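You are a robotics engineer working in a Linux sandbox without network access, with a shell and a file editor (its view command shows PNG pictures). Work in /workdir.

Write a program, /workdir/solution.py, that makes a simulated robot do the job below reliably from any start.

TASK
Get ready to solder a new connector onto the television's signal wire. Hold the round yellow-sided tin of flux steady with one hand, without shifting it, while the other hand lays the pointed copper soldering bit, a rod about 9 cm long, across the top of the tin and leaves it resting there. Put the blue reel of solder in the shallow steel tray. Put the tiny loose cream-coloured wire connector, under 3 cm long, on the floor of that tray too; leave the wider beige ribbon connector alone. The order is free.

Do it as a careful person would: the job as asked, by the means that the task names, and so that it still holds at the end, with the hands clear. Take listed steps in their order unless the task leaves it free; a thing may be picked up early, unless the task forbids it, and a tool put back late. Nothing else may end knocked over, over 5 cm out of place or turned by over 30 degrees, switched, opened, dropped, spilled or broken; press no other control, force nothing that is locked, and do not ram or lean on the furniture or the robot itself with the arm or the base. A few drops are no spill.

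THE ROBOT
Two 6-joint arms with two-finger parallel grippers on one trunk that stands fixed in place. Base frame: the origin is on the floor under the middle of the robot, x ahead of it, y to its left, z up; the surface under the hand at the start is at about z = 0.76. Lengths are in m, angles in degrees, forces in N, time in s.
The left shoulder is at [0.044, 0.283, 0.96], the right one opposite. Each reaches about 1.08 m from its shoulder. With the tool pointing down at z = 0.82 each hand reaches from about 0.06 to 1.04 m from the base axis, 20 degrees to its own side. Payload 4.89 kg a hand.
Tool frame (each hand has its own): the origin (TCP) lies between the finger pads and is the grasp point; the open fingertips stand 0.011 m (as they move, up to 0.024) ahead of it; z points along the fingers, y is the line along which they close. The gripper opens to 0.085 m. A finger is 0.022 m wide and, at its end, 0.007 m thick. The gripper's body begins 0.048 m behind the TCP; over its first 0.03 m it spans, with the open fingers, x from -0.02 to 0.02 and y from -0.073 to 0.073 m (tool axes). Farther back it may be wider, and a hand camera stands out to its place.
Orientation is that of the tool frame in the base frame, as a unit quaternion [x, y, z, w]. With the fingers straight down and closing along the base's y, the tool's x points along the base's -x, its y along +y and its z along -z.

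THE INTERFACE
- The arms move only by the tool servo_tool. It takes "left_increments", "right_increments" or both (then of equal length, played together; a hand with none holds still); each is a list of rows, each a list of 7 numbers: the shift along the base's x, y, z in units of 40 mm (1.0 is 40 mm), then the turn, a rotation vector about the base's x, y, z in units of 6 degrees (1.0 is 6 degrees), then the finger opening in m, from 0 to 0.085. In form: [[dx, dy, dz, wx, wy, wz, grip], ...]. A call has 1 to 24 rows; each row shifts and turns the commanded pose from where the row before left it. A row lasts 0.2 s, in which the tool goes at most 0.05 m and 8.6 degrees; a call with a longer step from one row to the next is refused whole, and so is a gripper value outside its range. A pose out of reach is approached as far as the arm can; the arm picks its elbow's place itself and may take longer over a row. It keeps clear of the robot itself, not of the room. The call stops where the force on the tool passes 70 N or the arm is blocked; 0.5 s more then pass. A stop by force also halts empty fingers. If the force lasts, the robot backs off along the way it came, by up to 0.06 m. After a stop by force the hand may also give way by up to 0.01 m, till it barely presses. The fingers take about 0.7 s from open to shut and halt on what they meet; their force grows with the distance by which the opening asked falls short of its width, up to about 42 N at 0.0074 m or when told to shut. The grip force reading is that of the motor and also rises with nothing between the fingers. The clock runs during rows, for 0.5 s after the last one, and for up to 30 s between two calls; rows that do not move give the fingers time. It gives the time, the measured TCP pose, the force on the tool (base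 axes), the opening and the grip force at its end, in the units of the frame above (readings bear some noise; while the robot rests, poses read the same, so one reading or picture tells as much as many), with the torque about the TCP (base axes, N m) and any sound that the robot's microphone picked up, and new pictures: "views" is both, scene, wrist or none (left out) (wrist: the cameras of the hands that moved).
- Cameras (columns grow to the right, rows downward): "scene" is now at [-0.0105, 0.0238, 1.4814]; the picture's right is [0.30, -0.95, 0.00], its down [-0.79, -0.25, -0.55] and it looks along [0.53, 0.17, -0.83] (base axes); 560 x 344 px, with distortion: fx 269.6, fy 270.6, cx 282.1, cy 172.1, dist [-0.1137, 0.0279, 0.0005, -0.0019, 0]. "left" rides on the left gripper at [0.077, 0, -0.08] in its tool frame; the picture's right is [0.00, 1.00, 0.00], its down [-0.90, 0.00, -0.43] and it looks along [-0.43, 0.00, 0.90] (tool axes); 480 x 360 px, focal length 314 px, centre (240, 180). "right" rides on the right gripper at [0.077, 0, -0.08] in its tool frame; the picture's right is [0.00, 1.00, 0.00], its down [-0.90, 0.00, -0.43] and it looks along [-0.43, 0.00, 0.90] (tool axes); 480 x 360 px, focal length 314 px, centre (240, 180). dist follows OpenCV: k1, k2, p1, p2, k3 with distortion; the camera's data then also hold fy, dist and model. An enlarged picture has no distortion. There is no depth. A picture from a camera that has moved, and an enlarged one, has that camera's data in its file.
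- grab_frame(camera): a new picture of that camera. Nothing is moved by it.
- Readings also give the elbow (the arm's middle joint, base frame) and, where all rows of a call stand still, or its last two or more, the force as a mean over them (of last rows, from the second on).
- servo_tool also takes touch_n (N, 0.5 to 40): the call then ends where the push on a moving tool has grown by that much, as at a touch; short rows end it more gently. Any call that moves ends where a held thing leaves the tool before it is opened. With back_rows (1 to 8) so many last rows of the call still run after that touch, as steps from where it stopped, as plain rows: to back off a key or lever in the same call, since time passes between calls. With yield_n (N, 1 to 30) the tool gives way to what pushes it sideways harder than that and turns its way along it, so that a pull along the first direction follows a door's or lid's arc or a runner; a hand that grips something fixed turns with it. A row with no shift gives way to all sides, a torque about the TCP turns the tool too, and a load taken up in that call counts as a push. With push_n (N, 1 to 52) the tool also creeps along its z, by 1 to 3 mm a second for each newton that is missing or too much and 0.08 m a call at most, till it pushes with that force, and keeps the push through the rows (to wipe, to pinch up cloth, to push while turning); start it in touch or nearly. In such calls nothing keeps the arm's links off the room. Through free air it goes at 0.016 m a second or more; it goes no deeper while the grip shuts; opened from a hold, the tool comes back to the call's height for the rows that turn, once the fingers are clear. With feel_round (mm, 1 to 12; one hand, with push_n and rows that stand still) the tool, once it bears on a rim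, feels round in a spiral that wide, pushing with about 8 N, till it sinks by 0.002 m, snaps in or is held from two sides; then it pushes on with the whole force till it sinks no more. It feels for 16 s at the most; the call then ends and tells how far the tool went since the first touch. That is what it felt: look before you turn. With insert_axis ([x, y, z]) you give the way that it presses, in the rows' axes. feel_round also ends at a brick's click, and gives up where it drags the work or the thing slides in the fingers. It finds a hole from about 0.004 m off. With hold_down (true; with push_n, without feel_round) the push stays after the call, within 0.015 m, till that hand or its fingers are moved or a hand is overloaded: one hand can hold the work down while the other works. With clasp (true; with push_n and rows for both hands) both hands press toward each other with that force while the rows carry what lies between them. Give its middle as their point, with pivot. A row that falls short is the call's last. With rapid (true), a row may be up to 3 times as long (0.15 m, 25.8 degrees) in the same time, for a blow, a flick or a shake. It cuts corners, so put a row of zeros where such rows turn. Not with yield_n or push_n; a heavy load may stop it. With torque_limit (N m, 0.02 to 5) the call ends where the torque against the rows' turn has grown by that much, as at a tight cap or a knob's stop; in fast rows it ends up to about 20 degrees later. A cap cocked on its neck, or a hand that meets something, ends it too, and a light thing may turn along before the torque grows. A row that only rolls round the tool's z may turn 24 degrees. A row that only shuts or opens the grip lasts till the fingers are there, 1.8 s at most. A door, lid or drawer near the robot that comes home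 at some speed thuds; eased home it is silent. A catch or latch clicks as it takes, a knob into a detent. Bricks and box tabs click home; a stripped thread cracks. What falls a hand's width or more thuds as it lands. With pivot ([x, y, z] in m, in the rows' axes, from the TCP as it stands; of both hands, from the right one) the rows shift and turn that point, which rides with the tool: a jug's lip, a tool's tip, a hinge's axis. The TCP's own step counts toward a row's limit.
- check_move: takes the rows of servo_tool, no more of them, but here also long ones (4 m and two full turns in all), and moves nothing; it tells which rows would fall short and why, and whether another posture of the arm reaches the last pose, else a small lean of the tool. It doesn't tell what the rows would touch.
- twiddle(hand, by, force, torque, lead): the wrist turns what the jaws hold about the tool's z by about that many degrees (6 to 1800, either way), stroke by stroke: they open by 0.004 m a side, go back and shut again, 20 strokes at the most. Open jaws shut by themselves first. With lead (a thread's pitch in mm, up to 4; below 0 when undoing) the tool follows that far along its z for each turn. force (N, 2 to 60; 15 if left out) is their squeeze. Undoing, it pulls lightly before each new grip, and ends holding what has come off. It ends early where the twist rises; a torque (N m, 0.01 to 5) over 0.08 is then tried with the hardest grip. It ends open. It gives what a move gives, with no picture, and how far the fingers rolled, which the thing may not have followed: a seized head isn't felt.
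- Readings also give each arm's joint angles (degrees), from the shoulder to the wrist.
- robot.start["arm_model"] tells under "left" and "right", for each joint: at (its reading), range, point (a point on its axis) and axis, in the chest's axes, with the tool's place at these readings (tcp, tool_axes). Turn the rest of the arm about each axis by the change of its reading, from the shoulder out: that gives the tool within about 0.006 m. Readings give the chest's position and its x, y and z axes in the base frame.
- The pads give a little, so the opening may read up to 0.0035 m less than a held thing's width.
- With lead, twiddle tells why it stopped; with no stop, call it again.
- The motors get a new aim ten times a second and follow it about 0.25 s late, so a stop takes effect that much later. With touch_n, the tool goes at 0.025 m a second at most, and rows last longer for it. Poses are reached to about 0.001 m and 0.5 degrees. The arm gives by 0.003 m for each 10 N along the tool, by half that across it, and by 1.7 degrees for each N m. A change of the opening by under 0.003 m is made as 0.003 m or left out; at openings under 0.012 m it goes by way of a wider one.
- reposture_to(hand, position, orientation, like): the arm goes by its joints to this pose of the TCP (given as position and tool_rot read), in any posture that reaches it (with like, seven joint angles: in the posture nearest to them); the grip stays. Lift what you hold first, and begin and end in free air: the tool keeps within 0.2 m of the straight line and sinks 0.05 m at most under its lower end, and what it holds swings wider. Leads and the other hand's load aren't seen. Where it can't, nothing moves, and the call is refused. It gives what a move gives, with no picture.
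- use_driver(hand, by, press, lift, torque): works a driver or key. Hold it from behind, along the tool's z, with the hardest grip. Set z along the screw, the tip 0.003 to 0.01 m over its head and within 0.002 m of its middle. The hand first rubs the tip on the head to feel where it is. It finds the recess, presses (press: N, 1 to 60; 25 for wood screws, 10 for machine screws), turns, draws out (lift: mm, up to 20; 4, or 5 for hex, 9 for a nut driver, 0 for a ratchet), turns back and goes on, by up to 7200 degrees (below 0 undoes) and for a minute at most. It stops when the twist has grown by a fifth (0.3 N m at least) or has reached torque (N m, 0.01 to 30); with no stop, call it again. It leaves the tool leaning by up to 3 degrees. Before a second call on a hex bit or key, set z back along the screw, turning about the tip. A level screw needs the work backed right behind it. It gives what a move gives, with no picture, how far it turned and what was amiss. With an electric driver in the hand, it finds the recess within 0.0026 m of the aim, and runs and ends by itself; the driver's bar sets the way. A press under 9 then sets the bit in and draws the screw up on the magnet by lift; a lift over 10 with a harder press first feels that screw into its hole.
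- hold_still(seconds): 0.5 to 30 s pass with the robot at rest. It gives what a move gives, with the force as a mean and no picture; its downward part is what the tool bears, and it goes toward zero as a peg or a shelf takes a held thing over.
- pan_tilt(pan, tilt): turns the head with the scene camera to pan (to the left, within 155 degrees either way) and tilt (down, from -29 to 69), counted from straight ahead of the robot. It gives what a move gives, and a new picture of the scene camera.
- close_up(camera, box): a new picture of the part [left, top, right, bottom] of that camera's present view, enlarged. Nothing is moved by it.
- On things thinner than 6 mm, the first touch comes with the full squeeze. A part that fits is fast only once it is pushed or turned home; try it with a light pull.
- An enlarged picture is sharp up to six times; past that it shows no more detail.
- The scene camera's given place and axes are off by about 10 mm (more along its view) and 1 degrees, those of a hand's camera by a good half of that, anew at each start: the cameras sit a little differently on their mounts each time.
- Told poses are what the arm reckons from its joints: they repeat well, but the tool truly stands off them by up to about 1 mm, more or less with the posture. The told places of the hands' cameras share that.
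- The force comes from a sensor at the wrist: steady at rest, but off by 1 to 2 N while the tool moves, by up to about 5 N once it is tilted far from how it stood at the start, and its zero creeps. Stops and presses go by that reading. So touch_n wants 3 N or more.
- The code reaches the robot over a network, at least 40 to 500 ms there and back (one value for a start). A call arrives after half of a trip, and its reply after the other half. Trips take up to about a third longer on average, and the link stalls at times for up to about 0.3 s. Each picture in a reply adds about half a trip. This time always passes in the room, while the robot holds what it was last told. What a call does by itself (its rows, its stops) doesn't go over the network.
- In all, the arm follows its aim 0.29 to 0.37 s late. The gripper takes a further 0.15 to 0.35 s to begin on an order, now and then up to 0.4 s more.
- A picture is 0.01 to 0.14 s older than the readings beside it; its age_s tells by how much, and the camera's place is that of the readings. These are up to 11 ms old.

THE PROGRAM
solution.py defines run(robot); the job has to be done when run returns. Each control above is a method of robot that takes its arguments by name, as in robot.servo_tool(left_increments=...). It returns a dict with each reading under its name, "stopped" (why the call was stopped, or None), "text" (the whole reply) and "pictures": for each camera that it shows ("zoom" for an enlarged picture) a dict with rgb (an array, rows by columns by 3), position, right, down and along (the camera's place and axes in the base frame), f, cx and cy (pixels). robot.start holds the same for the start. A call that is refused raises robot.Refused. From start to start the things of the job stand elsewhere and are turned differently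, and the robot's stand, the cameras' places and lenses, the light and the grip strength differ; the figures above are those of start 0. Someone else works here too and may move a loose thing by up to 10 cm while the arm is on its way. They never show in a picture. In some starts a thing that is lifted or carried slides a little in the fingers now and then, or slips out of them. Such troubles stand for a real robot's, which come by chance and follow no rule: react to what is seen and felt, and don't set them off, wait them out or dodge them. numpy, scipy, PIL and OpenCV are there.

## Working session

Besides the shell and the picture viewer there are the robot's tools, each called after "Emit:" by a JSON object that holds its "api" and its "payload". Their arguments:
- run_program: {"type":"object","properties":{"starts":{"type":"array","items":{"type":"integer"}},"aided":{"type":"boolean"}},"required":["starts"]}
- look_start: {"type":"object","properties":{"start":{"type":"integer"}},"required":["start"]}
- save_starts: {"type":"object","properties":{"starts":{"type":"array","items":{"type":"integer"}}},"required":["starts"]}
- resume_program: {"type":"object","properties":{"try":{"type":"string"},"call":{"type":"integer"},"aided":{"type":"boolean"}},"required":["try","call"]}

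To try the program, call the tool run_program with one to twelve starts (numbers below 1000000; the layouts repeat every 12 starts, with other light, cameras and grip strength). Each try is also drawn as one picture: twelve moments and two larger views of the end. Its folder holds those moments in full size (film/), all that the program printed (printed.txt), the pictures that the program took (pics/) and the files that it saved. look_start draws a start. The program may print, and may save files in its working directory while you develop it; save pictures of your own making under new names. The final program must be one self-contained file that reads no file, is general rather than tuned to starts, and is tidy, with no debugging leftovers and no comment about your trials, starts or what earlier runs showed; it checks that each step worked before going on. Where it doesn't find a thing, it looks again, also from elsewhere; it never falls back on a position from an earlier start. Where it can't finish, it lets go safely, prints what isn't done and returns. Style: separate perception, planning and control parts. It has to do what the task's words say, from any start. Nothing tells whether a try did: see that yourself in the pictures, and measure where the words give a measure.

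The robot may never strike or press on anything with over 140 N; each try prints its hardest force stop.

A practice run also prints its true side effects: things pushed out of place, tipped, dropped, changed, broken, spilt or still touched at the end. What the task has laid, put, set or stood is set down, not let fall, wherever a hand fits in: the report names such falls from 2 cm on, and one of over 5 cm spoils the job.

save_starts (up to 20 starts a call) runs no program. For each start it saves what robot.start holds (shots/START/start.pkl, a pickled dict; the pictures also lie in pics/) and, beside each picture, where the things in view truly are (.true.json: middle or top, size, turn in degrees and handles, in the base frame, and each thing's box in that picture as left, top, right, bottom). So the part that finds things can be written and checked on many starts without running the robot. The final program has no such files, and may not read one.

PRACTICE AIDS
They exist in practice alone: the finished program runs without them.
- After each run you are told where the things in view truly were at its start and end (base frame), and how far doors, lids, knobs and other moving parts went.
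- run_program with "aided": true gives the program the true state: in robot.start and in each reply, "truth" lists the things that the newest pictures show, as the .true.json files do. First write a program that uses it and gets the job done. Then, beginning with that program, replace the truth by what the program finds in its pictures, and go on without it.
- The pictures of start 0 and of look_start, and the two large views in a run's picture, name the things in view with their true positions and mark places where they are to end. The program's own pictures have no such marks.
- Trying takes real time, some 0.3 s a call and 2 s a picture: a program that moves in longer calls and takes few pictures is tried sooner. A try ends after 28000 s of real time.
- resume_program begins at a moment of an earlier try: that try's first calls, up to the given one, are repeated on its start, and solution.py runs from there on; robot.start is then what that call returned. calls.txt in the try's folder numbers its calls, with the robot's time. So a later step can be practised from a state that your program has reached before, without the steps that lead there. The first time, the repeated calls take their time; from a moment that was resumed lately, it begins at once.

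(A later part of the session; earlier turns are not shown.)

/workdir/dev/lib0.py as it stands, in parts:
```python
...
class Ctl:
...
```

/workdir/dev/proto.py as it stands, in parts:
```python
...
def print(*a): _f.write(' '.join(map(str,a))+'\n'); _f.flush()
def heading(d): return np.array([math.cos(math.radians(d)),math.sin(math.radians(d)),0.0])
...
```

Emit:
{"api": "run_program", "payload": {"starts": [3,4,5,6,7,8,9,10,11,12], "aided": true}}

```text
start 3: the program ran to its end; ended at 146 s after 104 calls; force stops 0; side effects: none; picture: runs/007_start3/film.png
truly, at the start (base frame, m): flux tin middle [0.483, 0.061, 0.769], turned 31.0 degrees; copper soldering bit middle [0.46, 0.168, 0.765], turned -90.0 degrees; solder reel middle [0.703, 0.029, 0.773], turned 90.0 degrees; parts tray top [0.86, -0.17, 0.763], turned -95.0 degrees; cream wire connector middle [0.413, 0.094, 0.763], turned -117.0 degrees; anode lead middle [0.683, 0.32, 0.897]; neck board harness middle [0.566, 0.342, 0.874]; yoke harness middle [0.652, 0.367, 0.867]; opened television middle [0.644, 0.408, 0.926], turned -57.0 degrees; TV main board middle [0.647, 0.294, 0.807], turned -57.0 degrees; tester switch middle [0.687, -0.135, 0.795], turned to -10.0 degrees (shut -10.0, open 10.0); AV line tester middle [0.7, -0.17, 0.777], turned -86.0 degrees; screw middle [0.589, -0.126, 0.762], turned 130.0 degrees; disc capacitor middle [0.562, -0.184, 0.762], turned -70.0 degrees; screw middle [0.556, -0.145, 0.762], turned 100.0 degrees; disc capacitor middle [0.545, -0.173, 0.762], turned -150.0 degrees
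truly, at the end (base frame, m): flux tin middle [0.482, 0.061, 0.769], turned 30.0 degrees; copper soldering bit middle [0.483, 0.06, 0.782], turned -90.0 degrees; AV jack board middle [0.443, -0.012, 0.772], turned -7.0 degrees; white signal wire middle [0.562, 0.089, 0.765]; resistor middle [0.506, -0.02, 0.761], turned 20.0 degrees; ribbon connector middle [0.591, 0.179, 0.769], turned -13.0 degrees; pink high-voltage wire middle [0.597, 0.16, 0.766]; screw middle [0.552, -0.04, 0.762], turned -175.0 degrees; screw middle [0.564, -0.082, 0.762], turned 160.0 degrees; screw middle [0.587, -0.081, 0.762], turned -120.0 degrees; white phono plug middle [0.433, -0.113, 0.766], turned -14.0 degrees; TV main board middle [0.647, 0.294, 0.807], turned -57.0 degrees; anode lead middle [0.683, 0.32, 0.897]; grey phono plug middle [0.435, -0.14, 0.766], turned -37.0 degrees; brass wool tip cleaner middle [0.66, -0.065, 0.773], turned -90.0 degrees; silver remote middle [0.434, 0.213, 0.661], turned -120.0 degrees
truly, parts that move: tester switch turns from -10 (shut) to 10 (open) degrees: -10 at the start, -10 to -10 on the way, -10 at the end; sprung battery contact slides from 0 (shut) to 4 (open) mm: -0 at the start, -0 to -0 on the way, -0 at the end; black test button slides from 0 (shut) to 1 (open) mm: -0 at the start, -0 to -0 on the way, -0 at the end; bench drawer slides from 0 (shut) to 330 (open) mm: 216 at the start, 216 to 216 on the way, 216 at the end; red power key slides from 0 (shut) to 1 (open) mm: -0 at the start, -0 to -0 on the way, -0 at the end; number 3 key slides from 0 (shut) to 1 (open) mm: -0 at the start, -0 to -0 on the way, -0 at the end; red slider slides from 0 (shut) to 12 (open) mm: -0 at the start, -0 to -0 on the way, -0 at the end

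start 4: the program ran to its end; ended at 155 s after 90 calls; force stops 0; side effects: none; picture: runs/007_start4/film.png
truly, at the start (base frame, m): flux tin middle [0.504, 0.084, 0.769], turned 97.0 degrees; copper soldering bit middle [0.51, 0.168, 0.765], turned -90.0 degrees; solder reel middle [0.729, 0.024, 0.773], turned -154.0 degrees; parts tray top [0.91, -0.17, 0.763], turned -95.0 degrees; cream wire connector middle [0.579, 0.011, 0.763], turned -110.0 degrees; anode lead middle [0.733, 0.32, 0.897]; neck board harness middle [0.616, 0.342, 0.874]; red slider middle [0.546, -0.195, 0.774], slid to -0.0 (shut 0.0, open 0.012); slide switch middle [0.548, -0.196, 0.765], turned -4.0 degrees; disc capacitor middle [0.579, -0.179, 0.762], turned 157.0 degrees; disc capacitor middle [0.595, -0.173, 0.762], turned -150.0 degrees; disc capacitor middle [0.578, -0.166, 0.762], turned 180.0 degrees; black jumper wire middle [0.592, -0.178, 0.761]; disc capacitor middle [0.612, -0.184, 0.762], turned -70.0 degrees; screw middle [0.57, -0.153, 0.762], turned 131.0 degrees; yoke harness middle [0.702, 0.367, 0.867]
truly, at the end (base frame, m): flux tin middle [0.504, 0.084, 0.769], turned 98.0 degrees; copper soldering bit middle [0.503, 0.086, 0.781], turned -89.0 degrees; solder reel middle [0.911, -0.19, 0.777], turned -92.0 degrees; parts tray top [0.91, -0.17, 0.763], turned -95.0 degrees; AV jack board middle [0.493, -0.013, 0.772], turned -7.0 degrees; white signal wire middle [0.612, 0.089, 0.765]; resistor middle [0.586, -0.037, 0.761], turned 40.0 degrees; ribbon connector middle [0.641, 0.179, 0.769], turned -13.0 degrees; pink high-voltage wire middle [0.647, 0.16, 0.766]; screw middle [0.602, -0.04, 0.762], turned -175.0 degrees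; TV main board middle [0.697, 0.294, 0.807], turned -57.0 degrees; white phono plug middle [0.483, -0.113, 0.766], turned -14.0 degrees; screw middle [0.614, -0.082, 0.762], turned 160.0 degrees; bench drawer middle [0.444, 0.105, 0.662], slid to 0.216 (shut 0.0, open 0.33); silver remote middle [0.484, 0.213, 0.661], turned -120.0 degrees; AA battery middle [0.422, 0.222, 0.674], turned -113.0 degrees
truly, parts that move: red slider slides from 0 (shut) to 12 (open) mm: -0 at the start, -0 to -0 on the way, -0 at the end; tester switch turns from -10 (shut) to 10 (open) degrees: -10 at the start, -10 to -10 on the way, -10 at the end; sprung battery contact slides from 0 (shut) to 4 (open) mm: -0 at the start, -0 to -0 on the way, -0 at the end; black test button slides from 0 (shut) to 1 (open) mm: -0 at the start, -0 to -0 on the way, -0 at the end; bench drawer slides from 0 (shut) to 330 (open) mm: 216 at the start, 216 to 216 on the way, 216 at the end

start 5: the program ran to its end; ended at 109 s after 90 calls; force stops 0; side effects: none; picture: runs/007_start5/film.png
truly, at the start (base frame, m): flux tin middle [0.534, 0.058, 0.769], turned -128.0 degrees; copper soldering bit middle [0.51, 0.168, 0.765], turned -90.0 degrees; solder reel middle [0.74, 0.034, 0.773], turned 176.0 degrees; parts tray top [0.91, -0.17, 0.763], turned -95.0 degrees; cream wire connector middle [0.649, 0.018, 0.763], turned -37.0 degrees; neck board harness middle [0.616, 0.342, 0.874]; yoke harness middle [0.702, 0.367, 0.867]; anode lead middle [0.733, 0.32, 0.897]; TV main board middle [0.697, 0.294, 0.807], turned -57.0 degrees; ribbon connector middle [0.641, 0.179, 0.769], turned -13.0 degrees; tester switch middle [0.737, -0.135, 0.795], turned to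 -10.0 degrees (shut -10.0, open 10.0); pink high-voltage wire middle [0.647, 0.16, 0.766]; disc capacitor middle [0.612, -0.184, 0.762], turned -70.0 degrees; red slider middle [0.546, -0.195, 0.774], slid to -0.0 (shut 0.0, open 0.012); disc capacitor middle [0.595, -0.173, 0.762], turned -150.0 degrees; screw middle [0.606, -0.145, 0.762], turned 100.0 degrees
truly, at the end (base frame, m): flux tin middle [0.537, 0.059, 0.769], turned -131.0 degrees; copper soldering bit middle [0.541, 0.057, 0.781], turned -90.0 degrees; AV jack board middle [0.493, -0.013, 0.772], turned -7.0 degrees; white signal wire middle [0.612, 0.089, 0.765]; resistor middle [0.556, -0.02, 0.761], turned 20.0 degrees; ribbon connector middle [0.641, 0.179, 0.769], turned -13.0 degrees; screw middle [0.602, -0.04, 0.762], turned -175.0 degrees; pink high-voltage wire middle [0.647, 0.16, 0.766]; screw middle [0.614, -0.082, 0.762], turned 160.0 degrees; screw middle [0.637, -0.081, 0.762], turned -120.0 degrees; white phono plug middle [0.483, -0.113, 0.766], turned -14.0 degrees; TV main board middle [0.697, 0.294, 0.807], turned -57.0 degrees; screw middle [0.54, -0.135, 0.762], turned 145.0 degrees; anode lead middle [0.733, 0.32, 0.897]; grey phono plug middle [0.485, -0.14, 0.766], turned -37.0 degrees; brass wool tip cleaner middle [0.71, -0.065, 0.773], turned -90.0 degrees
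truly, parts that move: tester switch turns from -10 (shut) to 10 (open) degrees: -10 at the start, -10 to -10 on the way, -10 at the end; red slider slides from 0 (shut) to 12 (open) mm: -0 at the start, -0 to -0 on the way, -0 at the end; sprung battery contact slides from 0 (shut) to 4 (open) mm: -0 at the start, -0 to -0 on the way, -0 at the end; black test button slides from 0 (shut) to 1 (open) mm: -0 at the start, -0 to -0 on the way, -0 at the end; bench drawer slides from 0 (shut) to 330 (open) mm: 216 at the start, 216 to 216 on the way, 216 at the end

start 6: the program ran to its end; ended at 131 s after 95 calls; force stops 0; side effects: none; picture: runs/007_start6/film.png
truly, at the start (base frame, m): flux tin middle [0.559, 0.038, 0.77], turned 67.0 degrees; copper soldering bit middle [0.46, 0.118, 0.765], turned -90.0 degrees; solder reel middle [0.72, -0.012, 0.773], turned -96.0 degrees; parts tray top [0.86, -0.22, 0.763], turned -95.0 degrees; neck board harness middle [0.566, 0.292, 0.874]; anode lead middle [0.683, 0.27, 0.897]; yoke harness middle [0.652, 0.317, 0.867]; TV main board middle [0.647, 0.244, 0.807], turned -57.0 degrees; ribbon connector middle [0.591, 0.129, 0.769], turned -13.0 degrees; pink high-voltage wire middle [0.597, 0.11, 0.766]; red speaker wire middle [0.544, 0.437, 0.781]; opened television middle [0.644, 0.358, 0.926], turned -57.0 degrees; white signal wire middle [0.562, 0.039, 0.765]; iron rest middle [0.73, -0.335, 0.782], turned -2.0 degrees; tester switch middle [0.687, -0.185, 0.795], turned to -10.0 degrees (shut -10.0, open 10.0); AV line tester middle [0.7, -0.22, 0.777], turned -86.0 degrees
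truly, at the end (base frame, m): flux tin middle [0.559, 0.038, 0.77], turned 67.0 degrees; copper soldering bit middle [0.559, 0.039, 0.782], turned -90.0 degrees; solder reel middle [0.858, -0.239, 0.777], turned -94.0 degrees; parts tray top [0.86, -0.22, 0.763], turned -95.0 degrees; white signal wire middle [0.562, 0.039, 0.765]; neck board harness middle [0.566, 0.292, 0.874]; ribbon connector middle [0.591, 0.129, 0.769], turned -13.0 degrees; pink high-voltage wire middle [0.597, 0.11, 0.766]; anode lead middle [0.683, 0.27, 0.897]; TV main board middle [0.647, 0.244, 0.807], turned -57.0 degrees; AV jack board middle [0.443, -0.062, 0.772], turned -7.0 degrees; screw middle [0.564, -0.132, 0.762], turned 160.0 degrees; brass wool tip cleaner middle [0.66, -0.115, 0.773], turned -90.0 degrees; screw middle [0.558, -0.143, 0.762], turned 110.0 degrees; dusting brush middle [0.76, 0.084, 0.766], turned -20.0 degrees; white phono plug middle [0.433, -0.163, 0.766], turned -14.0 degrees
truly, parts that move: tester switch turns from -10 (shut) to 10 (open) degrees: -10 at the start, -10 to -10 on the way, -10 at the end; sprung battery contact slides from 0 (shut) to 4 (open) mm: -0 at the start, -0 to -0 on the way, -0 at the end; black test button slides from 0 (shut) to 1 (open) mm: -0 at the start, -0 to -0 on the way, -0 at the end; red slider slides from 0 (shut) to 12 (open) mm: -0 at the start, -0 to -0 on the way, -0 at the end; bench drawer slides from 0 (shut) to 330 (open) mm: 216 at the start, 216 to 216 on the way, 216 at the end

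start 7: the program ran to its end; ended at 120 s after 97 calls; force stops 0; side effects: none; picture: runs/007_start7/film.png
truly, at the start (base frame, m): flux tin middle [0.53, 0.11, 0.77], turned 53.0 degrees; copper soldering bit middle [0.51, 0.218, 0.765], turned -90.0 degrees; solder reel middle [0.757, 0.076, 0.773], turned 2.0 degrees; parts tray top [0.91, -0.12, 0.763], turned -95.0 degrees; cream wire connector middle [0.622, 0.093, 0.763], turned -173.0 degrees; neck board harness middle [0.616, 0.392, 0.874]; far socket switch middle [0.555, -0.277, 0.798], turned to -10.0 degrees (shut -10.0, open 10.0); heat sink middle [0.616, -0.226, 0.775], turned -40.0 degrees; black plug adapter middle [0.499, -0.286, 0.812], turned -30.0 degrees; screw middle [0.585, -0.177, 0.762], turned -140.0 degrees; anode lead middle [0.733, 0.37, 0.897]; soldering iron middle [0.55, -0.229, 0.773], turned -33.0 degrees; red slider middle [0.546, -0.145, 0.774], slid to -0.0 (shut 0.0, open 0.012); screw middle [0.554, -0.177, 0.762], turned 150.0 degrees; disc capacitor middle [0.612, -0.134, 0.762], turned -70.0 degrees; orange iron plug middle [0.466, -0.26, 0.808], turned -30.0 degrees
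truly, at the end (base frame, m): flux tin middle [0.529, 0.11, 0.769], turned 50.0 degrees; copper soldering bit middle [0.53, 0.11, 0.782], turned -93.0 degrees; solder reel middle [0.91, -0.141, 0.777], turned -93.0 degrees; parts tray top [0.91, -0.12, 0.763], turned -95.0 degrees; AV jack board middle [0.493, 0.038, 0.772], turned -7.0 degrees; white signal wire middle [0.612, 0.139, 0.765]; resistor middle [0.556, 0.03, 0.761], turned 20.0 degrees; resistor middle [0.586, 0.013, 0.761], turned 40.0 degrees; ribbon connector middle [0.641, 0.229, 0.769], turned -13.0 degrees; neck board harness middle [0.616, 0.392, 0.874]; pink high-voltage wire middle [0.647, 0.21, 0.766]; screw middle [0.602, 0.01, 0.762], turned -175.0 degrees; screw middle [0.637, -0.031, 0.762], turned -120.0 degrees; white phono plug middle [0.483, -0.063, 0.766], turned -14.0 degrees; TV main board middle [0.697, 0.344, 0.807], turned -57.0 degrees; grey phono plug middle [0.485, -0.09, 0.766], turned -37.0 degrees
truly, parts that move: far socket switch turns from -10 (shut) to 10 (open) degrees: -10 at the start, -10 to -10 on the way, -10 at the end; red slider slides from 0 (shut) to 12 (open) mm: -0 at the start, -0 to -0 on the way, -0 at the end; tester switch turns from -10 (shut) to 10 (open) degrees: -10 at the start, -10 to -10 on the way, -10 at the end; black test button slides from 0 (shut) to 1 (open) mm: -0 at the start, -0 to -0 on the way, -0 at the end; sprung battery contact slides from 0 (shut) to 4 (open) mm: -0 at the start, -0 to -0 on the way, -0 at the end; near socket switch turns from -10 (shut) to 10 (open) degrees: -10 at the start, -10 to -10 on the way, -10 at the end; bench drawer slides from 0 (shut) to 330 (open) mm: 216 at the start, 216 to 216 on the way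, 216 at the end

start 8: the program ran to its end; ended at 132 s after 90 calls; force stops 0; side effects: none; picture: runs/007_start8/film.png
truly, at the start (base frame, m): flux tin middle [0.529, 0.061, 0.77], turned -86.0 degrees; copper soldering bit middle [0.51, 0.168, 0.765], turned -90.0 degrees; solder reel middle [0.711, 0.029, 0.773], turned -130.0 degrees; parts tray top [0.91, -0.17, 0.763], turned -95.0 degrees; cream wire connector middle [0.607, 0.111, 0.763], turned -106.0 degrees; neck board harness middle [0.616, 0.342, 0.874]; anode lead middle [0.733, 0.32, 0.897]; yoke harness middle [0.702, 0.367, 0.867]; opened television middle [0.694, 0.408, 0.926], turned -57.0 degrees; TV main board middle [0.697, 0.294, 0.807], turned -57.0 degrees; red slider middle [0.546, -0.195, 0.774], slid to -0.0 (shut 0.0, open 0.012); middle socket switch middle [0.517, -0.305, 0.798], turned to -10.0 degrees (shut -10.0, open 10.0); far socket switch middle [0.555, -0.327, 0.798], turned to -10.0 degrees (shut -10.0, open 10.0); black plug adapter middle [0.499, -0.336, 0.812], turned -30.0 degrees; disc capacitor middle [0.612, -0.184, 0.762], turned -70.0 degrees; slide switch middle [0.548, -0.196, 0.765], turned -4.0 degrees
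truly, at the end (base frame, m): flux tin middle [0.528, 0.06, 0.77], turned -85.0 degrees; copper soldering bit middle [0.529, 0.059, 0.782], turned -89.0 degrees; AV jack board middle [0.493, -0.012, 0.772], turned -7.0 degrees; white signal wire middle [0.612, 0.089, 0.765]; resistor middle [0.556, -0.02, 0.761], turned 20.0 degrees; resistor middle [0.586, -0.037, 0.761], turned 40.0 degrees; ribbon connector middle [0.641, 0.179, 0.769], turned -13.0 degrees; screw middle [0.602, -0.04, 0.762], turned -175.0 degrees; pink high-voltage wire middle [0.647, 0.16, 0.766]; screw middle [0.614, -0.082, 0.762], turned 160.0 degrees; white phono plug middle [0.483, -0.113, 0.766], turned -14.0 degrees; screw middle [0.637, -0.081, 0.762], turned -120.0 degrees; TV main board middle [0.697, 0.294, 0.807], turned -57.0 degrees; grey phono plug middle [0.485, -0.14, 0.766], turned -37.0 degrees; anode lead middle [0.733, 0.32, 0.897]; silver remote middle [0.484, 0.213, 0.661], turned -120.0 degrees
truly, parts that move: red slider slides from 0 (shut) to 12 (open) mm: -0 at the start, -0 to -0 on the way, -0 at the end; middle socket switch turns from -10 (shut) to 10 (open) degrees: -10 at the start, -10 to -10 on the way, -10 at the end; far socket switch turns from -10 (shut) to 10 (open) degrees: -10 at the start, -10 to -10 on the way, -10 at the end; tester switch turns from -10 (shut) to 10 (open) degrees: -10 at the start, -10 to -10 on the way, -10 at the end; sprung battery contact slides from 0 (shut) to 4 (open) mm: -0 at the start, -0 to -0 on the way, -0 at the end; black test button slides from 0 (shut) to 1 (open) mm: -0 at the start, -0 to -0 on the way, -0 at the end; bench drawer slides from 0 (shut) to 330 (open) mm: 216 at the start, 216 to 216 on the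 way, 216 at the end; number 3 key slides from 0 (shut) to 1 (open) mm: -0 at the start, -0 to -0 on the way, -0 at the end

start 9: the program ran to its end; ended at 114 s after 90 calls; force stops 0; side effects: none; picture: runs/007_start9/film.png
truly, at the start (base frame, m): flux tin middle [0.49, 0.062, 0.769], turned 160.0 degrees; copper soldering bit middle [0.46, 0.168, 0.765], turned -90.0 degrees; solder reel middle [0.671, 0.032, 0.773], turned -138.0 degrees; parts tray top [0.86, -0.17, 0.763], turned -95.0 degrees; cream wire connector middle [0.582, -0.016, 0.763], turned -97.0 degrees; neck board harness middle [0.566, 0.342, 0.874]; anode lead middle [0.683, 0.32, 0.897]; yoke harness middle [0.652, 0.367, 0.867]; TV main board middle [0.647, 0.294, 0.807], turned -57.0 degrees; iron rest middle [0.73, -0.285, 0.782], turned -2.0 degrees; heat sink middle [0.566, -0.276, 0.775], turned -40.0 degrees; ribbon connector middle [0.591, 0.179, 0.769], turned -13.0 degrees; pink high-voltage wire middle [0.597, 0.16, 0.766]; AV line tester middle [0.7, -0.17, 0.777], turned -86.0 degrees; tester switch middle [0.687, -0.135, 0.795], turned to -10.0 degrees (shut -10.0, open 10.0); black plug adapter middle [0.449, -0.336, 0.812], turned -30.0 degrees
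truly, at the end (base frame, m): flux tin middle [0.492, 0.062, 0.768], turned 159.0 degrees; copper soldering bit middle [0.493, 0.062, 0.781], turned -90.0 degrees; solder reel middle [0.86, -0.189, 0.777], turned -94.0 degrees; parts tray top [0.86, -0.17, 0.763], turned -95.0 degrees; white signal wire middle [0.562, 0.089, 0.765]; AV jack board middle [0.443, -0.012, 0.772], turned -7.0 degrees; resistor middle [0.506, -0.02, 0.761], turned 20.0 degrees; ribbon connector middle [0.591, 0.179, 0.769], turned -13.0 degrees; pink high-voltage wire middle [0.597, 0.16, 0.766]; screw middle [0.587, -0.081, 0.762], turned -120.0 degrees; TV main board middle [0.647, 0.294, 0.807], turned -57.0 degrees; white phono plug middle [0.433, -0.113, 0.766], turned -14.0 degrees; anode lead middle [0.683, 0.32, 0.897]; screw middle [0.49, -0.135, 0.762], turned 145.0 degrees; brass wool tip cleaner middle [0.66, -0.065, 0.773], turned -90.0 degrees; grey phono plug middle [0.435, -0.14, 0.766], turned -37.0 degrees
truly, parts that move: tester switch turns from -10 (shut) to 10 (open) degrees: -10 at the start, -10 to -10 on the way, -10 at the end; sprung battery contact slides from 0 (shut) to 4 (open) mm: -0 at the start, -0 to -0 on the way, -0 at the end; black test button slides from 0 (shut) to 1 (open) mm: -0 at the start, -0 to -0 on the way, -0 at the end; red slider slides from 0 (shut) to 12 (open) mm: -0 at the start, -0 to -0 on the way, -0 at the end; bench drawer slides from 0 (shut) to 330 (open) mm: 216 at the start, 216 to 216 on the way, 216 at the end

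start 10: the program ran to its end; ended at 141 s after 90 calls; force stops 0; side effects: none; picture: runs/007_start10/film.png
truly, at the start (base frame, m): flux tin middle [0.522, 0.129, 0.769], turned -22.0 degrees; copper soldering bit middle [0.46, 0.218, 0.765], turned -90.0 degrees; solder reel middle [0.664, 0.062, 0.773], turned -166.0 degrees; parts tray top [0.86, -0.12, 0.763], turned -95.0 degrees; cream wire connector middle [0.595, 0.089, 0.763], turned -6.0 degrees; neck board harness middle [0.566, 0.392, 0.874]; anode lead middle [0.683, 0.37, 0.897]; yoke harness middle [0.652, 0.417, 0.867]; tester switch middle [0.687, -0.085, 0.795], turned to -10.0 degrees (shut -10.0, open 10.0); TV main board middle [0.647, 0.344, 0.807], turned -57.0 degrees; heat sink middle [0.566, -0.226, 0.775], turned -40.0 degrees; AV line tester middle [0.7, -0.12, 0.777], turned -86.0 degrees; disc capacitor middle [0.562, -0.134, 0.762], turned -70.0 degrees; screw middle [0.535, -0.177, 0.762], turned -140.0 degrees; ribbon connector middle [0.591, 0.229, 0.769], turned -13.0 degrees; iron rest middle [0.73, -0.235, 0.782], turned -2.0 degrees
truly, at the end (base frame, m): flux tin middle [0.521, 0.129, 0.77], turned -22.0 degrees; copper soldering bit middle [0.521, 0.123, 0.782], turned -88.0 degrees; solder reel middle [0.861, -0.098, 0.777], turned 85.0 degrees; parts tray top [0.86, -0.12, 0.763], turned -95.0 degrees; white signal wire middle [0.562, 0.139, 0.765]; ribbon connector middle [0.591, 0.229, 0.769], turned -13.0 degrees; pink high-voltage wire middle [0.597, 0.21, 0.766]; AV jack board middle [0.443, 0.038, 0.772], turned -7.0 degrees; TV main board middle [0.647, 0.344, 0.807], turned -57.0 degrees; anode lead middle [0.683, 0.37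, 0.897]; screw middle [0.503, -0.041, 0.762], turned 165.0 degrees; brass wool tip cleaner middle [0.66, -0.015, 0.773], turned -90.0 degrees; white phono plug middle [0.433, -0.063, 0.766], turned -14.0 degrees; silver remote middle [0.434, 0.263, 0.661], turned -120.0 degrees; disc capacitor middle [0.506, -0.102, 0.762], turned -20.0 degrees; bench drawer middle [0.394, 0.155, 0.662], slid to 0.216 (shut 0.0, open 0.33)
truly, parts that move: tester switch turns from -10 (shut) to 10 (open) degrees: -10 at the start, -10 to -10 on the way, -10 at the end; red slider slides from 0 (shut) to 12 (open) mm: -0 at the start, -0 to -0 on the way, -0 at the end; black test button slides from 0 (shut) to 1 (open) mm: -0 at the start, -0 to -0 on the way, -0 at the end; sprung battery contact slides from 0 (shut) to 4 (open) mm: -0 at the start, -0 to -0 on the way, -0 at the end; near socket switch turns from -10 (shut) to 10 (open) degrees: -10 at the start, -10 to -10 on the way, -10 at the end; bench drawer slides from 0 (shut) to 330 (open) mm: 216 at the start, 216 to 216 on the way, 216 at the end

start 11: the program ran to its end; ended at 126 s after 90 calls; force stops 0; side effects: none; picture: runs/007_start11/film.png
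truly, at the start (base frame, m): flux tin middle [0.504, 0.058, 0.768], turned -90.0 degrees; copper soldering bit middle [0.46, 0.168, 0.765], turned -90.0 degrees; solder reel middle [0.691, 0.008, 0.773], turned 160.0 degrees; parts tray top [0.86, -0.17, 0.763], turned -95.0 degrees; cream wire connector middle [0.441, 0.061, 0.763], turned -100.0 degrees; anode lead middle [0.683, 0.32, 0.897]; neck board harness middle [0.566, 0.342, 0.874]; yoke harness middle [0.652, 0.367, 0.867]; opened television middle [0.644, 0.408, 0.926], turned -57.0 degrees; TV main board middle [0.647, 0.294, 0.807], turned -57.0 degrees; black plug adapter middle [0.449, -0.336, 0.812], turned -30.0 degrees; orange iron plug middle [0.416, -0.31, 0.808], turned -30.0 degrees; middle socket switch middle [0.467, -0.305, 0.798], turned to -10.0 degrees (shut -10.0, open 10.0); near socket switch middle [0.431, -0.284, 0.798], turned to -10.0 degrees (shut -10.0, open 10.0); far socket switch middle [0.505, -0.327, 0.798], turned to -10.0 degrees (shut -10.0, open 10.0); red slider middle [0.496, -0.195, 0.774], slid to -0.0 (shut 0.0, open 0.012)
truly, at the end (base frame, m): flux tin middle [0.504, 0.058, 0.768], turned -90.0 degrees; copper soldering bit middle [0.504, 0.058, 0.781], turned -90.0 degrees; solder reel middle [0.861, -0.148, 0.777], turned 87.0 degrees; parts tray top [0.86, -0.17, 0.763], turned -95.0 degrees; white signal wire middle [0.562, 0.089, 0.765]; AV jack board middle [0.443, -0.012, 0.772], turned -7.0 degrees; resistor middle [0.506, -0.02, 0.761], turned 20.0 degrees; ribbon connector middle [0.591, 0.179, 0.769], turned -13.0 degrees; pink high-voltage wire middle [0.597, 0.16, 0.766]; resistor middle [0.536, -0.037, 0.761], turned 40.0 degrees; neck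 board harness middle [0.566, 0.342, 0.874]; screw middle [0.587, -0.081, 0.762], turned -120.0 degrees; TV main board middle [0.647, 0.294, 0.807], turned -57.0 degrees; anode lead middle [0.683, 0.32, 0.897]; white phono plug middle [0.433, -0.113, 0.766], turned -14.0 degrees; disc capacitor middle [0.501, -0.133, 0.762], turned -81.0 degrees
truly, parts that move: middle socket switch turns from -10 (shut) to 10 (open) degrees: -10 at the start, -10 to -10 on the way, -10 at the end; near socket switch turns from -10 (shut) to 10 (open) degrees: -10 at the start, -10 to -10 on the way, -10 at the end; far socket switch turns from -10 (shut) to 10 (open) degrees: -10 at the start, -10 to -10 on the way, -10 at the end; red slider slides from 0 (shut) to 12 (open) mm: -0 at the start, -0 to -0 on the way, -0 at the end; tester switch turns from -10 (shut) to 10 (open) degrees: -10 at the start, -10 to -10 on the way, -10 at the end; sprung battery contact slides from 0 (shut) to 4 (open) mm: -0 at the start, -0 to -0 on the way, -0 at the end; black test button slides from 0 (shut) to 1 (open) mm: -0 at the start, -0 to -0 on the way, -0 at the end; bench drawer slides from 0 (shut) to 330 (open) mm: 216 at the start, 216 to 216 on the way, 216 at the end

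start 12: the program ran to its end; ended at 119 s after 90 calls; force stops 0; side effects: none; picture: runs/007_start12/film.png
truly, at the start (base frame, m): flux tin middle [0.483, 0.061, 0.769], turned -108.0 degrees; copper soldering bit middle [0.46, 0.168, 0.765], turned -90.0 degrees; solder reel middle [0.69, 0.036, 0.773], turned 171.0 degrees; parts tray top [0.86, -0.17, 0.763], turned -95.0 degrees; cream wire connector middle [0.502, 0.12, 0.763], turned -180.0 degrees; anode lead middle [0.683, 0.32, 0.897]; opened television middle [0.644, 0.408, 0.926], turned -57.0 degrees; neck board harness middle [0.566, 0.342, 0.874]; yoke harness middle [0.652, 0.367, 0.867]; TV main board middle [0.647, 0.294, 0.807], turned -57.0 degrees; tester switch middle [0.687, -0.135, 0.795], turned to -10.0 degrees (shut -10.0, open 10.0); AV line tester middle [0.7, -0.17, 0.777], turned -86.0 degrees; red speaker wire middle [0.544, 0.487, 0.781]; disc capacitor middle [0.562, -0.184, 0.762], turned -70.0 degrees; heat sink middle [0.566, -0.276, 0.775], turned -40.0 degrees; screw middle [0.589, -0.126, 0.762], turned 130.0 degrees
truly, at the end (base frame, m): flux tin middle [0.483, 0.061, 0.769], turned -108.0 degrees; copper soldering bit middle [0.484, 0.061, 0.782], turned -89.0 degrees; AV jack board middle [0.443, -0.012, 0.772], turned -7.0 degrees; white signal wire middle [0.562, 0.089, 0.765]; resistor middle [0.506, -0.02, 0.761], turned 20.0 degrees; ribbon connector middle [0.591, 0.179, 0.769], turned -13.0 degrees; screw middle [0.552, -0.04, 0.762], turned -175.0 degrees; pink high-voltage wire middle [0.597, 0.16, 0.766]; disc capacitor middle [0.527, -0.087, 0.762], turned -140.0 degrees; screw middle [0.564, -0.082, 0.762], turned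 160.0 degrees; screw middle [0.587, -0.081, 0.762], turned -120.0 degrees; white phono plug middle [0.433, -0.113, 0.766], turned -14.0 degrees; TV main board middle [0.647, 0.294, 0.807], turned -57.0 degrees; anode lead middle [0.683, 0.32, 0.897]; grey phono plug middle [0.435, -0.14, 0.766], turned -37.0 degrees; brass wool tip cleaner middle [0.66, -0.065, 0.773], turned -90.0 degrees
truly, parts that move: tester switch turns from -10 (shut) to 10 (open) degrees: -10 at the start, -10 to -10 on the way, -10 at the end; sprung battery contact slides from 0 (shut) to 4 (open) mm: -0 at the start, -0 to -0 on the way, -0 at the end; black test button slides from 0 (shut) to 1 (open) mm: -0 at the start, -0 to -0 on the way, -0 at the end; bench drawer slides from 0 (shut) to 330 (open) mm: 216 at the start, 216 to 216 on the way, 216 at the end; near socket switch turns from -10 (shut) to 10 (open) degrees: -10 at the start, -10 to -10 on the way, -10 at the end; middle socket switch turns from -10 (shut) to 10 (open) degrees: -10 at the start, -10 to -10 on the way, -10 at the end; red slider slides from 0 (shut) to 12 (open) mm: -0 at the start, -0 to -0 on the way, -0 at the end
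```

```bash
cd /workdir; for d in runs/007_*; do echo == $d; grep -E "moved|stop|err|grip|^done|^tin held|^open" $d/log.txt | cut -c1-200; done
```

```text
== runs/007_start10
reel grip 0.0368 21.0
conn grip 0.0091 15.7
bit grip 0.0104 21.2
tin held ([0.522, 0.129, 0.769], -22.0, 3) 0.0544 9.2 [-1.2, -0.2, 1.1]
open ([0.522, 0.13, 0.782], -90.0, 0) ([0.522, 0.128, 0.77], -22.0, 1)
done ([0.521, 0.123, 0.782], -88.0, 3) ([0.521, 0.129, 0.77], -22.0, 3)
== runs/007_start11
reel grip 0.0366 31.4
conn grip 0.0092 23.6
bit grip 0.0104 31.5
tin held ([0.504, 0.058, 0.768], -90.0, 0) 0.0548 12.2 [0.1, 0.5, 1.2]
open ([0.504, 0.058, 0.781], -90.0, 0) ([0.504, 0.058, 0.768], -90.0, 0)
done ([0.504, 0.058, 0.781], -90.0, 0) ([0.504, 0.058, 0.768], -90.0, 0)
== runs/007_start12
reel grip 0.0368 30.0
conn grip 0.0087 21.3
  err right [-0.0017  0.0013  0.0002]
  err right [-0.0015  0.0011  0.0008]
bit grip 0.0104 29.9
tin held ([0.483, 0.061, 0.77], -108.0, 3) 0.0551 11.6 [-0.6, 0.2, 1.6]
open ([0.483, 0.061, 0.782], -89.0, 3) ([0.483, 0.061, 0.769], -108.0, 3)
done ([0.484, 0.061, 0.782], -89.0, 3) ([0.483, 0.061, 0.769], -108.0, 3)
== runs/007_start3
reel grip 0.0363 22.9
conn grip 0.0093 16.1
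  stop right stopped in row 22 (right hand): the held thing left the tool; the commanded pose is now the measured one
conn grip 0.0093 12.5
bit grip 0.0105 22.9
tin held ([0.482, 0.061, 0.77], 31.0, 3) 0.0552 8.9 [0.9, -0.6, 0.8]
open ([0.483, 0.061, 0.782], -89.0, 3) ([0.482, 0.061, 0.77], 31.0, 3)
done ([0.483, 0.06, 0.782], -90.0, 3) ([0.482, 0.061, 0.769], 30.0, 3)
== runs/007_start4
  err right [0.0003 0.0016 0.0011]
reel grip 0.0368 38.5
conn grip 0.0088 29.0
bit grip 0.0104 38.7
tin held ([0.504, 0.084, 0.769], 97.0, 3) 0.0548 18.3 [1.1, -1.5, 2.9]
open ([0.503, 0.084, 0.782], -90.0, 3) ([0.504, 0.084, 0.769], 97.0, 3)
done ([0.503, 0.086, 0.781], -89.0, 2) ([0.504, 0.084, 0.769], 98.0, 1)
== runs/007_start5
reel grip 0.0369 23.9
conn grip 0.0093 18.1
bit grip 0.0099 24.2
tin held ([0.535, 0.058, 0.769], -128.0, 3) 0.0539 6.7 [0.9, -0.2, 0.3]
open ([0.535, 0.057, 0.782], -89.0, 2) ([0.535, 0.058, 0.769], -128.0, 2)
done ([0.541, 0.057, 0.781], -90.0, 2) ([0.537, 0.059, 0.769], -131.0, 2)
== runs/007_start6
  moved reel_pre solder reel [0.72, -0.012, 0.773] -96.0 -> [0.737, -0.079, 0.773] -93.0 0
reel grip 0.0368 21.3
conn grip 0.0092 15.8
bit grip 0.0104 22.0
tin held ([0.559, 0.038, 0.77], 67.0, 4) 0.0552 10.4 [0.5, 1.7, 0.1]
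open ([0.559, 0.039, 0.782], -90.0, 4) ([0.559, 0.038, 0.77], 67.0, 4)
done ([0.559, 0.039, 0.782], -90.0, 4) ([0.559, 0.038, 0.77], 67.0, 4)
== runs/007_start7
  moved reel_pre solder reel [0.757, 0.076, 0.773] 2.0 -> [0.797, 0.101, 0.773] 1.0 0
  moved reel_hover solder reel [0.797, 0.101, 0.773] 1.0 -> [0.815, 0.113, 0.773] 1.0 0
reel grip 0.0368 24.4
conn grip 0.0093 13.5
  err right [-0.002  -0.0012 -0.0305]
  err right [-0.0021 -0.0015 -0.031 ]
bit grip 0.0099 25.0
  err right [-0.0024 -0.0017 -0.0304]
  err right [-0.0019 -0.0018 -0.0308]
  err right [-0.0019 -0.0013 -0.0201]
tin held ([0.529, 0.11, 0.77], 52.0, 3) 0.0539 6.9 [-2.4, -1.9, 7.8]
open ([0.529, 0.11, 0.782], -90.0, 2) ([0.529, 0.11, 0.77], 52.0, 3)
  err right [-0.0002 -0.0002  0.0035]
  err right [ 0.0002 -0.0003  0.0032]
done ([0.53, 0.11, 0.782], -93.0, 3) ([0.529, 0.11, 0.769], 50.0, 3)
== runs/007_start8
reel grip 0.0364 25.0
conn grip 0.0092 11.7
bit grip 0.0104 24.5
tin held ([0.528, 0.061, 0.77], -86.0, 4) 0.0553 7.3 [-1.4, 0.7, -0.3]
open ([0.528, 0.06, 0.782], -89.0, 3) ([0.528, 0.061, 0.77], -86.0, 3)
  err right [-0.0019  0.0002 -0.001 ]
done ([0.529, 0.059, 0.782], -89.0, 3) ([0.528, 0.06, 0.77], -85.0, 4)
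== runs/007_start9
reel grip 0.0367 28.7
conn grip 0.0086 20.7
bit grip 0.0104 28.4
tin held ([0.491, 0.062, 0.769], 160.0, 3) 0.0544 8.3 [0.4, -1.4, -0.2]
open ([0.491, 0.062, 0.782], -89.0, 3) ([0.491, 0.062, 0.769], 160.0, 2)
done ([0.493, 0.062, 0.781], -90.0, 1) ([0.492, 0.062, 0.768], 159.0, 1)
```

```bash
cd /workdir
grep -vE "grip" runs/007_start7/log.txt | cut -c1-150 | sed -n 3,16p; echo; grep -E "^(tin|down|open|left|done)" runs/007_start{5,10}/log.txt | cut -c6-150; grep -A3 "held thing" runs/007_start3/log.txt | cut -c1-150; python3 - <<'E'
import pickle
for v in pickle.load(open('/workdir/runs/007_start7/views.pkl','rb')):
    if v['tag'][:4] in('conn','reel'): print(v['tag'],v['tcp'],v['quat'])
E
sed -n 44,62p runs/007_start7/calls.txt | tr '\n' ';'
```

```text
([0.816, 0.113, 0.827], 1.0, 0)
([0.91, -0.141, 0.825], -93.0, 1) 0.0365
reel ([0.91, -0.141, 0.777], -93.0, 0)
([0.622, 0.092, 0.814], -173.0, 0)
([0.913, -0.086, 0.813], -95.0, 0) 0.0093
  err right [-0.002  -0.0012 -0.0305]
conn ([0.913, -0.086, 0.767], -95.0, 0) ([0.91, -0.141, 0.777], -93.0, 0)
  err right [-0.0021 -0.0015 -0.031 ]
([0.51, 0.218, 0.805], -90.0, 0)
  err right [-0.0024 -0.0017 -0.0304]
  err right [-0.0019 -0.0018 -0.0308]
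  err right [-0.0019 -0.0013 -0.0201]
tin before ([0.53, 0.11, 0.77], 53.0, 3)
tin held ([0.529, 0.11, 0.77], 52.0, 3) 0.0539 6.9 [-2.4, -1.9, 7.8]

007_start5/log.txt:tin before ([0.534, 0.058, 0.769], -128.0, 3)
007_start5/log.txt:tin held ([0.535, 0.058, 0.769], -128.0, 3) 0.0539 6.7 [0.9, -0.2, 0.3]
007_start5/log.txt:down ([0.535, 0.058, 0.782], -89.0, 2) ([0.535, 0.058, 0.77], -128.0, 2) [-8.00000000e-04 -2.79334256e-04  5.66709980e-06]
007_start5/log.txt:open ([0.535, 0.057, 0.782], -89.0, 2) ([0.535, 0.058, 0.769], -128.0, 2)
007_start5/log.txt:left ([0.535, 0.057, 0.782], -89.0, 2) ([0.535, 0.058, 0.77], -128.0, 2)
007_start5/log.txt:done ([0.541, 0.057, 0.781], -90.0, 2) ([0.537, 0.059, 0.769], -131.0, 2)
007_start10/log.txt:tin before ([0.522, 0.129, 0.769], -22.0, 3)
007_start10/log.txt:tin held ([0.522, 0.129, 0.769], -22.0, 3) 0.0544 9.2 [-1.2, -0.2, 1.1]
007_start10/log.txt:down ([0.522, 0.13, 0.783], -90.0, 0) ([0.522, 0.128, 0.77], -22.0, 0) [-0.0003      0.00012067  0.00130567]
007_start10/log.txt:open ([0.522, 0.13, 0.782], -90.0, 0) ([0.522, 0.128, 0.77], -22.0, 1)
007_start10/log.txt:left ([0.522, 0.13, 0.782], -90.0, 0) ([0.522, 0.129, 0.77], -22.0, 1)
007_start10/log.txt:done ([0.521, 0.123, 0.782], -88.0, 3) ([0.521, 0.129, 0.77], -22.0, 3)
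  stop right stopped in row 22 (right hand): the held thing left the tool; the commanded pose is now the measured one
([0.854, -0.204, 0.767], -128.0, 0) 0.0027
([0.854, -0.204, 0.767], -128.0, 0)
conn grip 0.0093 12.5
reel_hover [0.7424, 0.0758, 0.8837] [-0.587, 0.81, 0.001, 0.001]
reel_pre [0.7427, 0.0756, 0.8339] [-0.587, 0.81, 0.001, 0.001]
reel_hover [0.7824, 0.1012, 0.8839] [-0.582, 0.813, 0.0, 0.001]
reel_hover [0.7993, 0.1124, 0.8839] [-0.582, 0.813, 0.0, 0.002]
reel_pre [0.8, 0.1129, 0.8346] [-0.582, 0.813, 0.0, 0.001]
reel_held [0.8009, 0.1131, 0.8388] [-0.582, 0.813, 0.0, 0.001]
reel_over [0.9102, -0.1266, 0.8397] [0.217, 0.976, -0.003, 0.0]
reel_done [0.9084, -0.1262, 0.8975] [0.216, 0.976, 0.001, 0.0]
conn_hover [0.6215, 0.0936, 0.8853] [-0.059, 0.998, -0.001, 0.0]
conn_pre [0.6223, 0.0933, 0.8358] [-0.059, 0.998, -0.001, -0.002]
conn_held [0.6221, 0.0927, 0.8354] [-0.059, 0.998, -0.001, -0.001]
conn_over [0.9129, -0.0844, 0.8358] [-0.674, 0.739, 0.0, -0.001]
conn_done [0.9111, -0.0863, 0.8675] [-0.673, 0.74, 0.001, 0.005]
44 51.0 s grab_frame;45 52.2 s servo_tool;46 52.3 s close_up;47 53.5 s servo_tool;48 54.9 s servo_tool;49 56.2 s servo_tool;50 57.8 s servo_tool;51 57.9 s close_up;52 61.5 s servo_tool;53 61.6 s grab_frame;54 62.8 s servo_tool;55 64.6 s servo_tool;56 66.0 s servo_tool;57 67.5 s servo_tool;58 69.3 s servo_tool;59 69.4 s close_up;60 72.6 s servo_tool;61 74.5 s servo_tool;62 76.2 s servo_tool;
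```

```bash
cd /workdir; cat dev/lib0.py > solution.py; cat >> solution.py <<'E'
def run(robot):
    c=Ctl(robot)
    def show(tag):
        r=robot.close_up(camera='right',box=[120,90,360,270])
        print(tag,[(t['centre'],t['yaw'],t['tilt'],t['foot_top_z']) for t in r['truth'] if t['name'] in ('flux tin','copper soldering bit')])
    show('held')
    robot.hold_still(seconds=10); show('held10')
    robot.servo_tool(right_increments=[[0]*6+[0.058]]); show('open')
    for s in (1,2,4,8,16,30):
        robot.hold_still(seconds=s); show(s)
E
```

```text
(no output)
```

Emit:
{"api": "resume_program", "payload": {"try": "007_start10", "call": 84, "aided": true}}

```text
start 10: the program ran to its end; ended at 208 s after 17 calls; force stops 0; side effects: none; picture: runs/008_start10/film.png
truly, at the start (base frame, m): flux tin middle [0.522, 0.129, 0.769], turned -22.0 degrees; copper soldering bit middle [0.46, 0.218, 0.765], turned -90.0 degrees; solder reel middle [0.664, 0.062, 0.773], turned -166.0 degrees; parts tray top [0.86, -0.12, 0.763], turned -95.0 degrees; cream wire connector middle [0.595, 0.089, 0.763], turned -6.0 degrees; neck board harness middle [0.566, 0.392, 0.874]; anode lead middle [0.683, 0.37, 0.897]; yoke harness middle [0.652, 0.417, 0.867]; tester switch middle [0.687, -0.085, 0.795], turned to -10.0 degrees (shut -10.0, open 10.0); TV main board middle [0.647, 0.344, 0.807], turned -57.0 degrees; heat sink middle [0.566, -0.226, 0.775], turned -40.0 degrees; AV line tester middle [0.7, -0.12, 0.777], turned -86.0 degrees; disc capacitor middle [0.562, -0.134, 0.762], turned -70.0 degrees; screw middle [0.535, -0.177, 0.762], turned -140.0 degrees; ribbon connector middle [0.591, 0.229, 0.769], turned -13.0 degrees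; iron rest middle [0.73, -0.235, 0.782], turned -2.0 degrees
truly, at the end (base frame, m): flux tin middle [0.522, 0.128, 0.77], turned -22.0 degrees; copper soldering bit middle [0.521, 0.127, 0.782], turned -89.0 degrees; solder reel middle [0.861, -0.098, 0.777], turned 85.0 degrees; parts tray top [0.86, -0.12, 0.763], turned -95.0 degrees; cream wire connector middle [0.857, -0.154, 0.767], turned 85.0 degrees; white signal wire middle [0.562, 0.139, 0.765]; AV jack board middle [0.443, 0.038, 0.772], turned -7.0 degrees; pink high-voltage wire middle [0.597, 0.21, 0.766]; ribbon connector middle [0.591, 0.229, 0.769], turned -13.0 degrees; neck board harness middle [0.566, 0.392, 0.874]; capacitor middle [0.397, 0.147, 0.658], turned -59.0 degrees; bench drawer middle [0.394, 0.155, 0.662], slid to 0.216 (shut 0.0, open 0.33); film capacitor middle [0.405, 0.073, 0.649], turned 5.0 degrees; film capacitor middle [0.386, 0.13, 0.659], turned -27.0 degrees; screw middle [0.399, 0.176, 0.653], turned 59.0 degrees; brass wool tip cleaner middle [0.66, -0.015, 0.773], turned -90.0 degrees
truly, parts that move: tester switch turns from -10 (shut) to 10 (open) degrees: -10 at the start, -10 to -10 on the way, -10 at the end; black test button slides from 0 (shut) to 1 (open) mm: -0 at the start, -0 to -0 on the way, -0 at the end; number 3 key slides from 0 (shut) to 1 (open) mm: -0 at the start, -0 to -0 on the way, -0 at the end; bench drawer slides from 0 (shut) to 330 (open) mm: 216 at the start, 216 to 216 on the way, 216 at the end
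held [([0.522, 0.129, 0.77], -22.0, 1, [0.761, 0.778]), ([0.522, 0.13, 0.782], -90.0, 0, [0.777, 0.787])]
held10 [([0.522, 0.129, 0.77], -22.0, 1, [0.761, 0.778]), ([0.522, 0.13, 0.782], -90.0, 0, [0.777, 0.787])]
open [([0.522, 0.128, 0.769], -22.0, 3, [0.76, 0.779]), ([0.521, 0.127, 0.782], -89.0, 3, [0.775, 0.789])]
1 [([0.522, 0.128, 0.77], -22.0, 3, [0.76, 0.779]), ([0.521, 0.127, 0.782], -89.0, 3, [0.775, 0.789])]
2 [([0.522, 0.128, 0.77], -22.0, 3, [0.76, 0.779]), ([0.521, 0.127, 0.782], -89.0, 3, [0.775, 0.789])]
4 [([0.522, 0.128, 0.77], -22.0, 3, [0.76, 0.779]), ([0.521, 0.127, 0.782], -89.0, 3, [0.775, 0.789])]
8 [([0.522, 0.128, 0.77], -22.0, 3, [0.76, 0.779]), ([0.521, 0.127, 0.782], -89.0, 3, [0.775, 0.789])]
16 [([0.522, 0.128, 0.77], -22.0, 3, [0.76, 0.779]), ([0.521, 0.127, 0.782], -89.0, 3, [0.775, 0.789])]
30 [([0.522, 0.128, 0.77], -22.0, 3, [0.76, 0.779]), ([0.521, 0.127, 0.782], -89.0, 3, [0.775, 0.789])]
```

Emit:
{"api": "resume_program", "payload": {"try": "007_start5", "call": 84, "aided": true}}

```text
start 5: the program ran to its end; ended at 173 s after 17 calls; force stops 0; side effects: none; picture: runs/009_start5/film.png
truly, at the start (base frame, m): flux tin middle [0.534, 0.058, 0.769], turned -128.0 degrees; copper soldering bit middle [0.51, 0.168, 0.765], turned -90.0 degrees; solder reel middle [0.74, 0.034, 0.773], turned 176.0 degrees; parts tray top [0.91, -0.17, 0.763], turned -95.0 degrees; cream wire connector middle [0.649, 0.018, 0.763], turned -37.0 degrees; neck board harness middle [0.616, 0.342, 0.874]; yoke harness middle [0.702, 0.367, 0.867]; anode lead middle [0.733, 0.32, 0.897]; TV main board middle [0.697, 0.294, 0.807], turned -57.0 degrees; ribbon connector middle [0.641, 0.179, 0.769], turned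 -13.0 degrees; tester switch middle [0.737, -0.135, 0.795], turned to -10.0 degrees (shut -10.0, open 10.0); pink high-voltage wire middle [0.647, 0.16, 0.766]; disc capacitor middle [0.612, -0.184, 0.762], turned -70.0 degrees; red slider middle [0.546, -0.195, 0.774], slid to -0.0 (shut 0.0, open 0.012); disc capacitor middle [0.595, -0.173, 0.762], turned -150.0 degrees; screw middle [0.606, -0.145, 0.762], turned 100.0 degrees
truly, at the end (base frame, m): flux tin middle [0.536, 0.058, 0.769], turned -130.0 degrees; copper soldering bit middle [0.539, 0.057, 0.781], turned -92.0 degrees; solder reel middle [0.911, -0.149, 0.777], turned 86.0 degrees; parts tray top [0.91, -0.17, 0.763], turned -95.0 degrees; cream wire connector middle [0.907, -0.204, 0.767], turned 84.0 degrees; AV jack board middle [0.493, -0.012, 0.772], turned -7.0 degrees; resistor middle [0.556, -0.02, 0.761], turned 20.0 degrees; white signal wire middle [0.612, 0.089, 0.765]; pink high-voltage wire middle [0.647, 0.16, 0.766]; capacitor middle [0.447, 0.097, 0.658], turned -59.0 degrees; film capacitor middle [0.455, 0.023, 0.649], turned 5.0 degrees; bench drawer middle [0.444, 0.105, 0.662], slid to 0.216 (shut 0.0, open 0.33); film capacitor middle [0.436, 0.08, 0.659], turned -27.0 degrees; ribbon connector middle [0.641, 0.179, 0.769], turned -13.0 degrees; relay middle [0.443, -0.029, 0.663], turned -115.0 degrees; scrap circuit board middle [0.43, 0.08, 0.652], turned -88.0 degrees
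truly, parts that move: tester switch turns from -10 (shut) to 10 (open) degrees: -10 at the start, -10 to -10 on the way, -10 at the end; red slider slides from 0 (shut) to 12 (open) mm: -0 at the start, -0 to -0 on the way, -0 at the end; sprung battery contact slides from 0 (shut) to 4 (open) mm: -0 at the start, -0 to -0 on the way, -0 at the end; remote battery spring slides from 0 (shut) to 4 (open) mm: 1.3 at the start, 1.3 to 1.3 on the way, 1.3 at the end; bench drawer slides from 0 (shut) to 330 (open) mm: 216 at the start, 216 to 216 on the way, 216 at the end
held [([0.535, 0.058, 0.769], -128.0, 2, [0.76, 0.779]), ([0.535, 0.057, 0.782], -89.0, 2, [0.777, 0.788])]
held10 [([0.535, 0.058, 0.77], -128.0, 2, [0.76, 0.779]), ([0.535, 0.057, 0.782], -89.0, 2, [0.777, 0.788])]
open [([0.536, 0.058, 0.769], -130.0, 3, [0.76, 0.779]), ([0.539, 0.057, 0.782], -92.0, 2, [0.776, 0.787])]
1 [([0.536, 0.058, 0.769], -130.0, 2, [0.76, 0.778]), ([0.539, 0.057, 0.781], -92.0, 2, [0.776, 0.787])]
2 [([0.536, 0.058, 0.769], -130.0, 2, [0.76, 0.778]), ([0.539, 0.057, 0.781], -92.0, 2, [0.776, 0.787])]
4 [([0.536, 0.058, 0.769], -130.0, 2, [0.76, 0.778]), ([0.539, 0.057, 0.781], -92.0, 2, [0.776, 0.787])]
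8 [([0.536, 0.058, 0.769], -130.0, 2, [0.76, 0.778]), ([0.539, 0.057, 0.781], -92.0, 2, [0.776, 0.787])]
16 [([0.536, 0.058, 0.769], -130.0, 2, [0.76, 0.778]), ([0.539, 0.057, 0.781], -92.0, 2, [0.776, 0.787])]
30 [([0.536, 0.058, 0.769], -130.0, 2, [0.76, 0.778]), ([0.539, 0.057, 0.781], -92.0, 2, [0.776, 0.787])]
```

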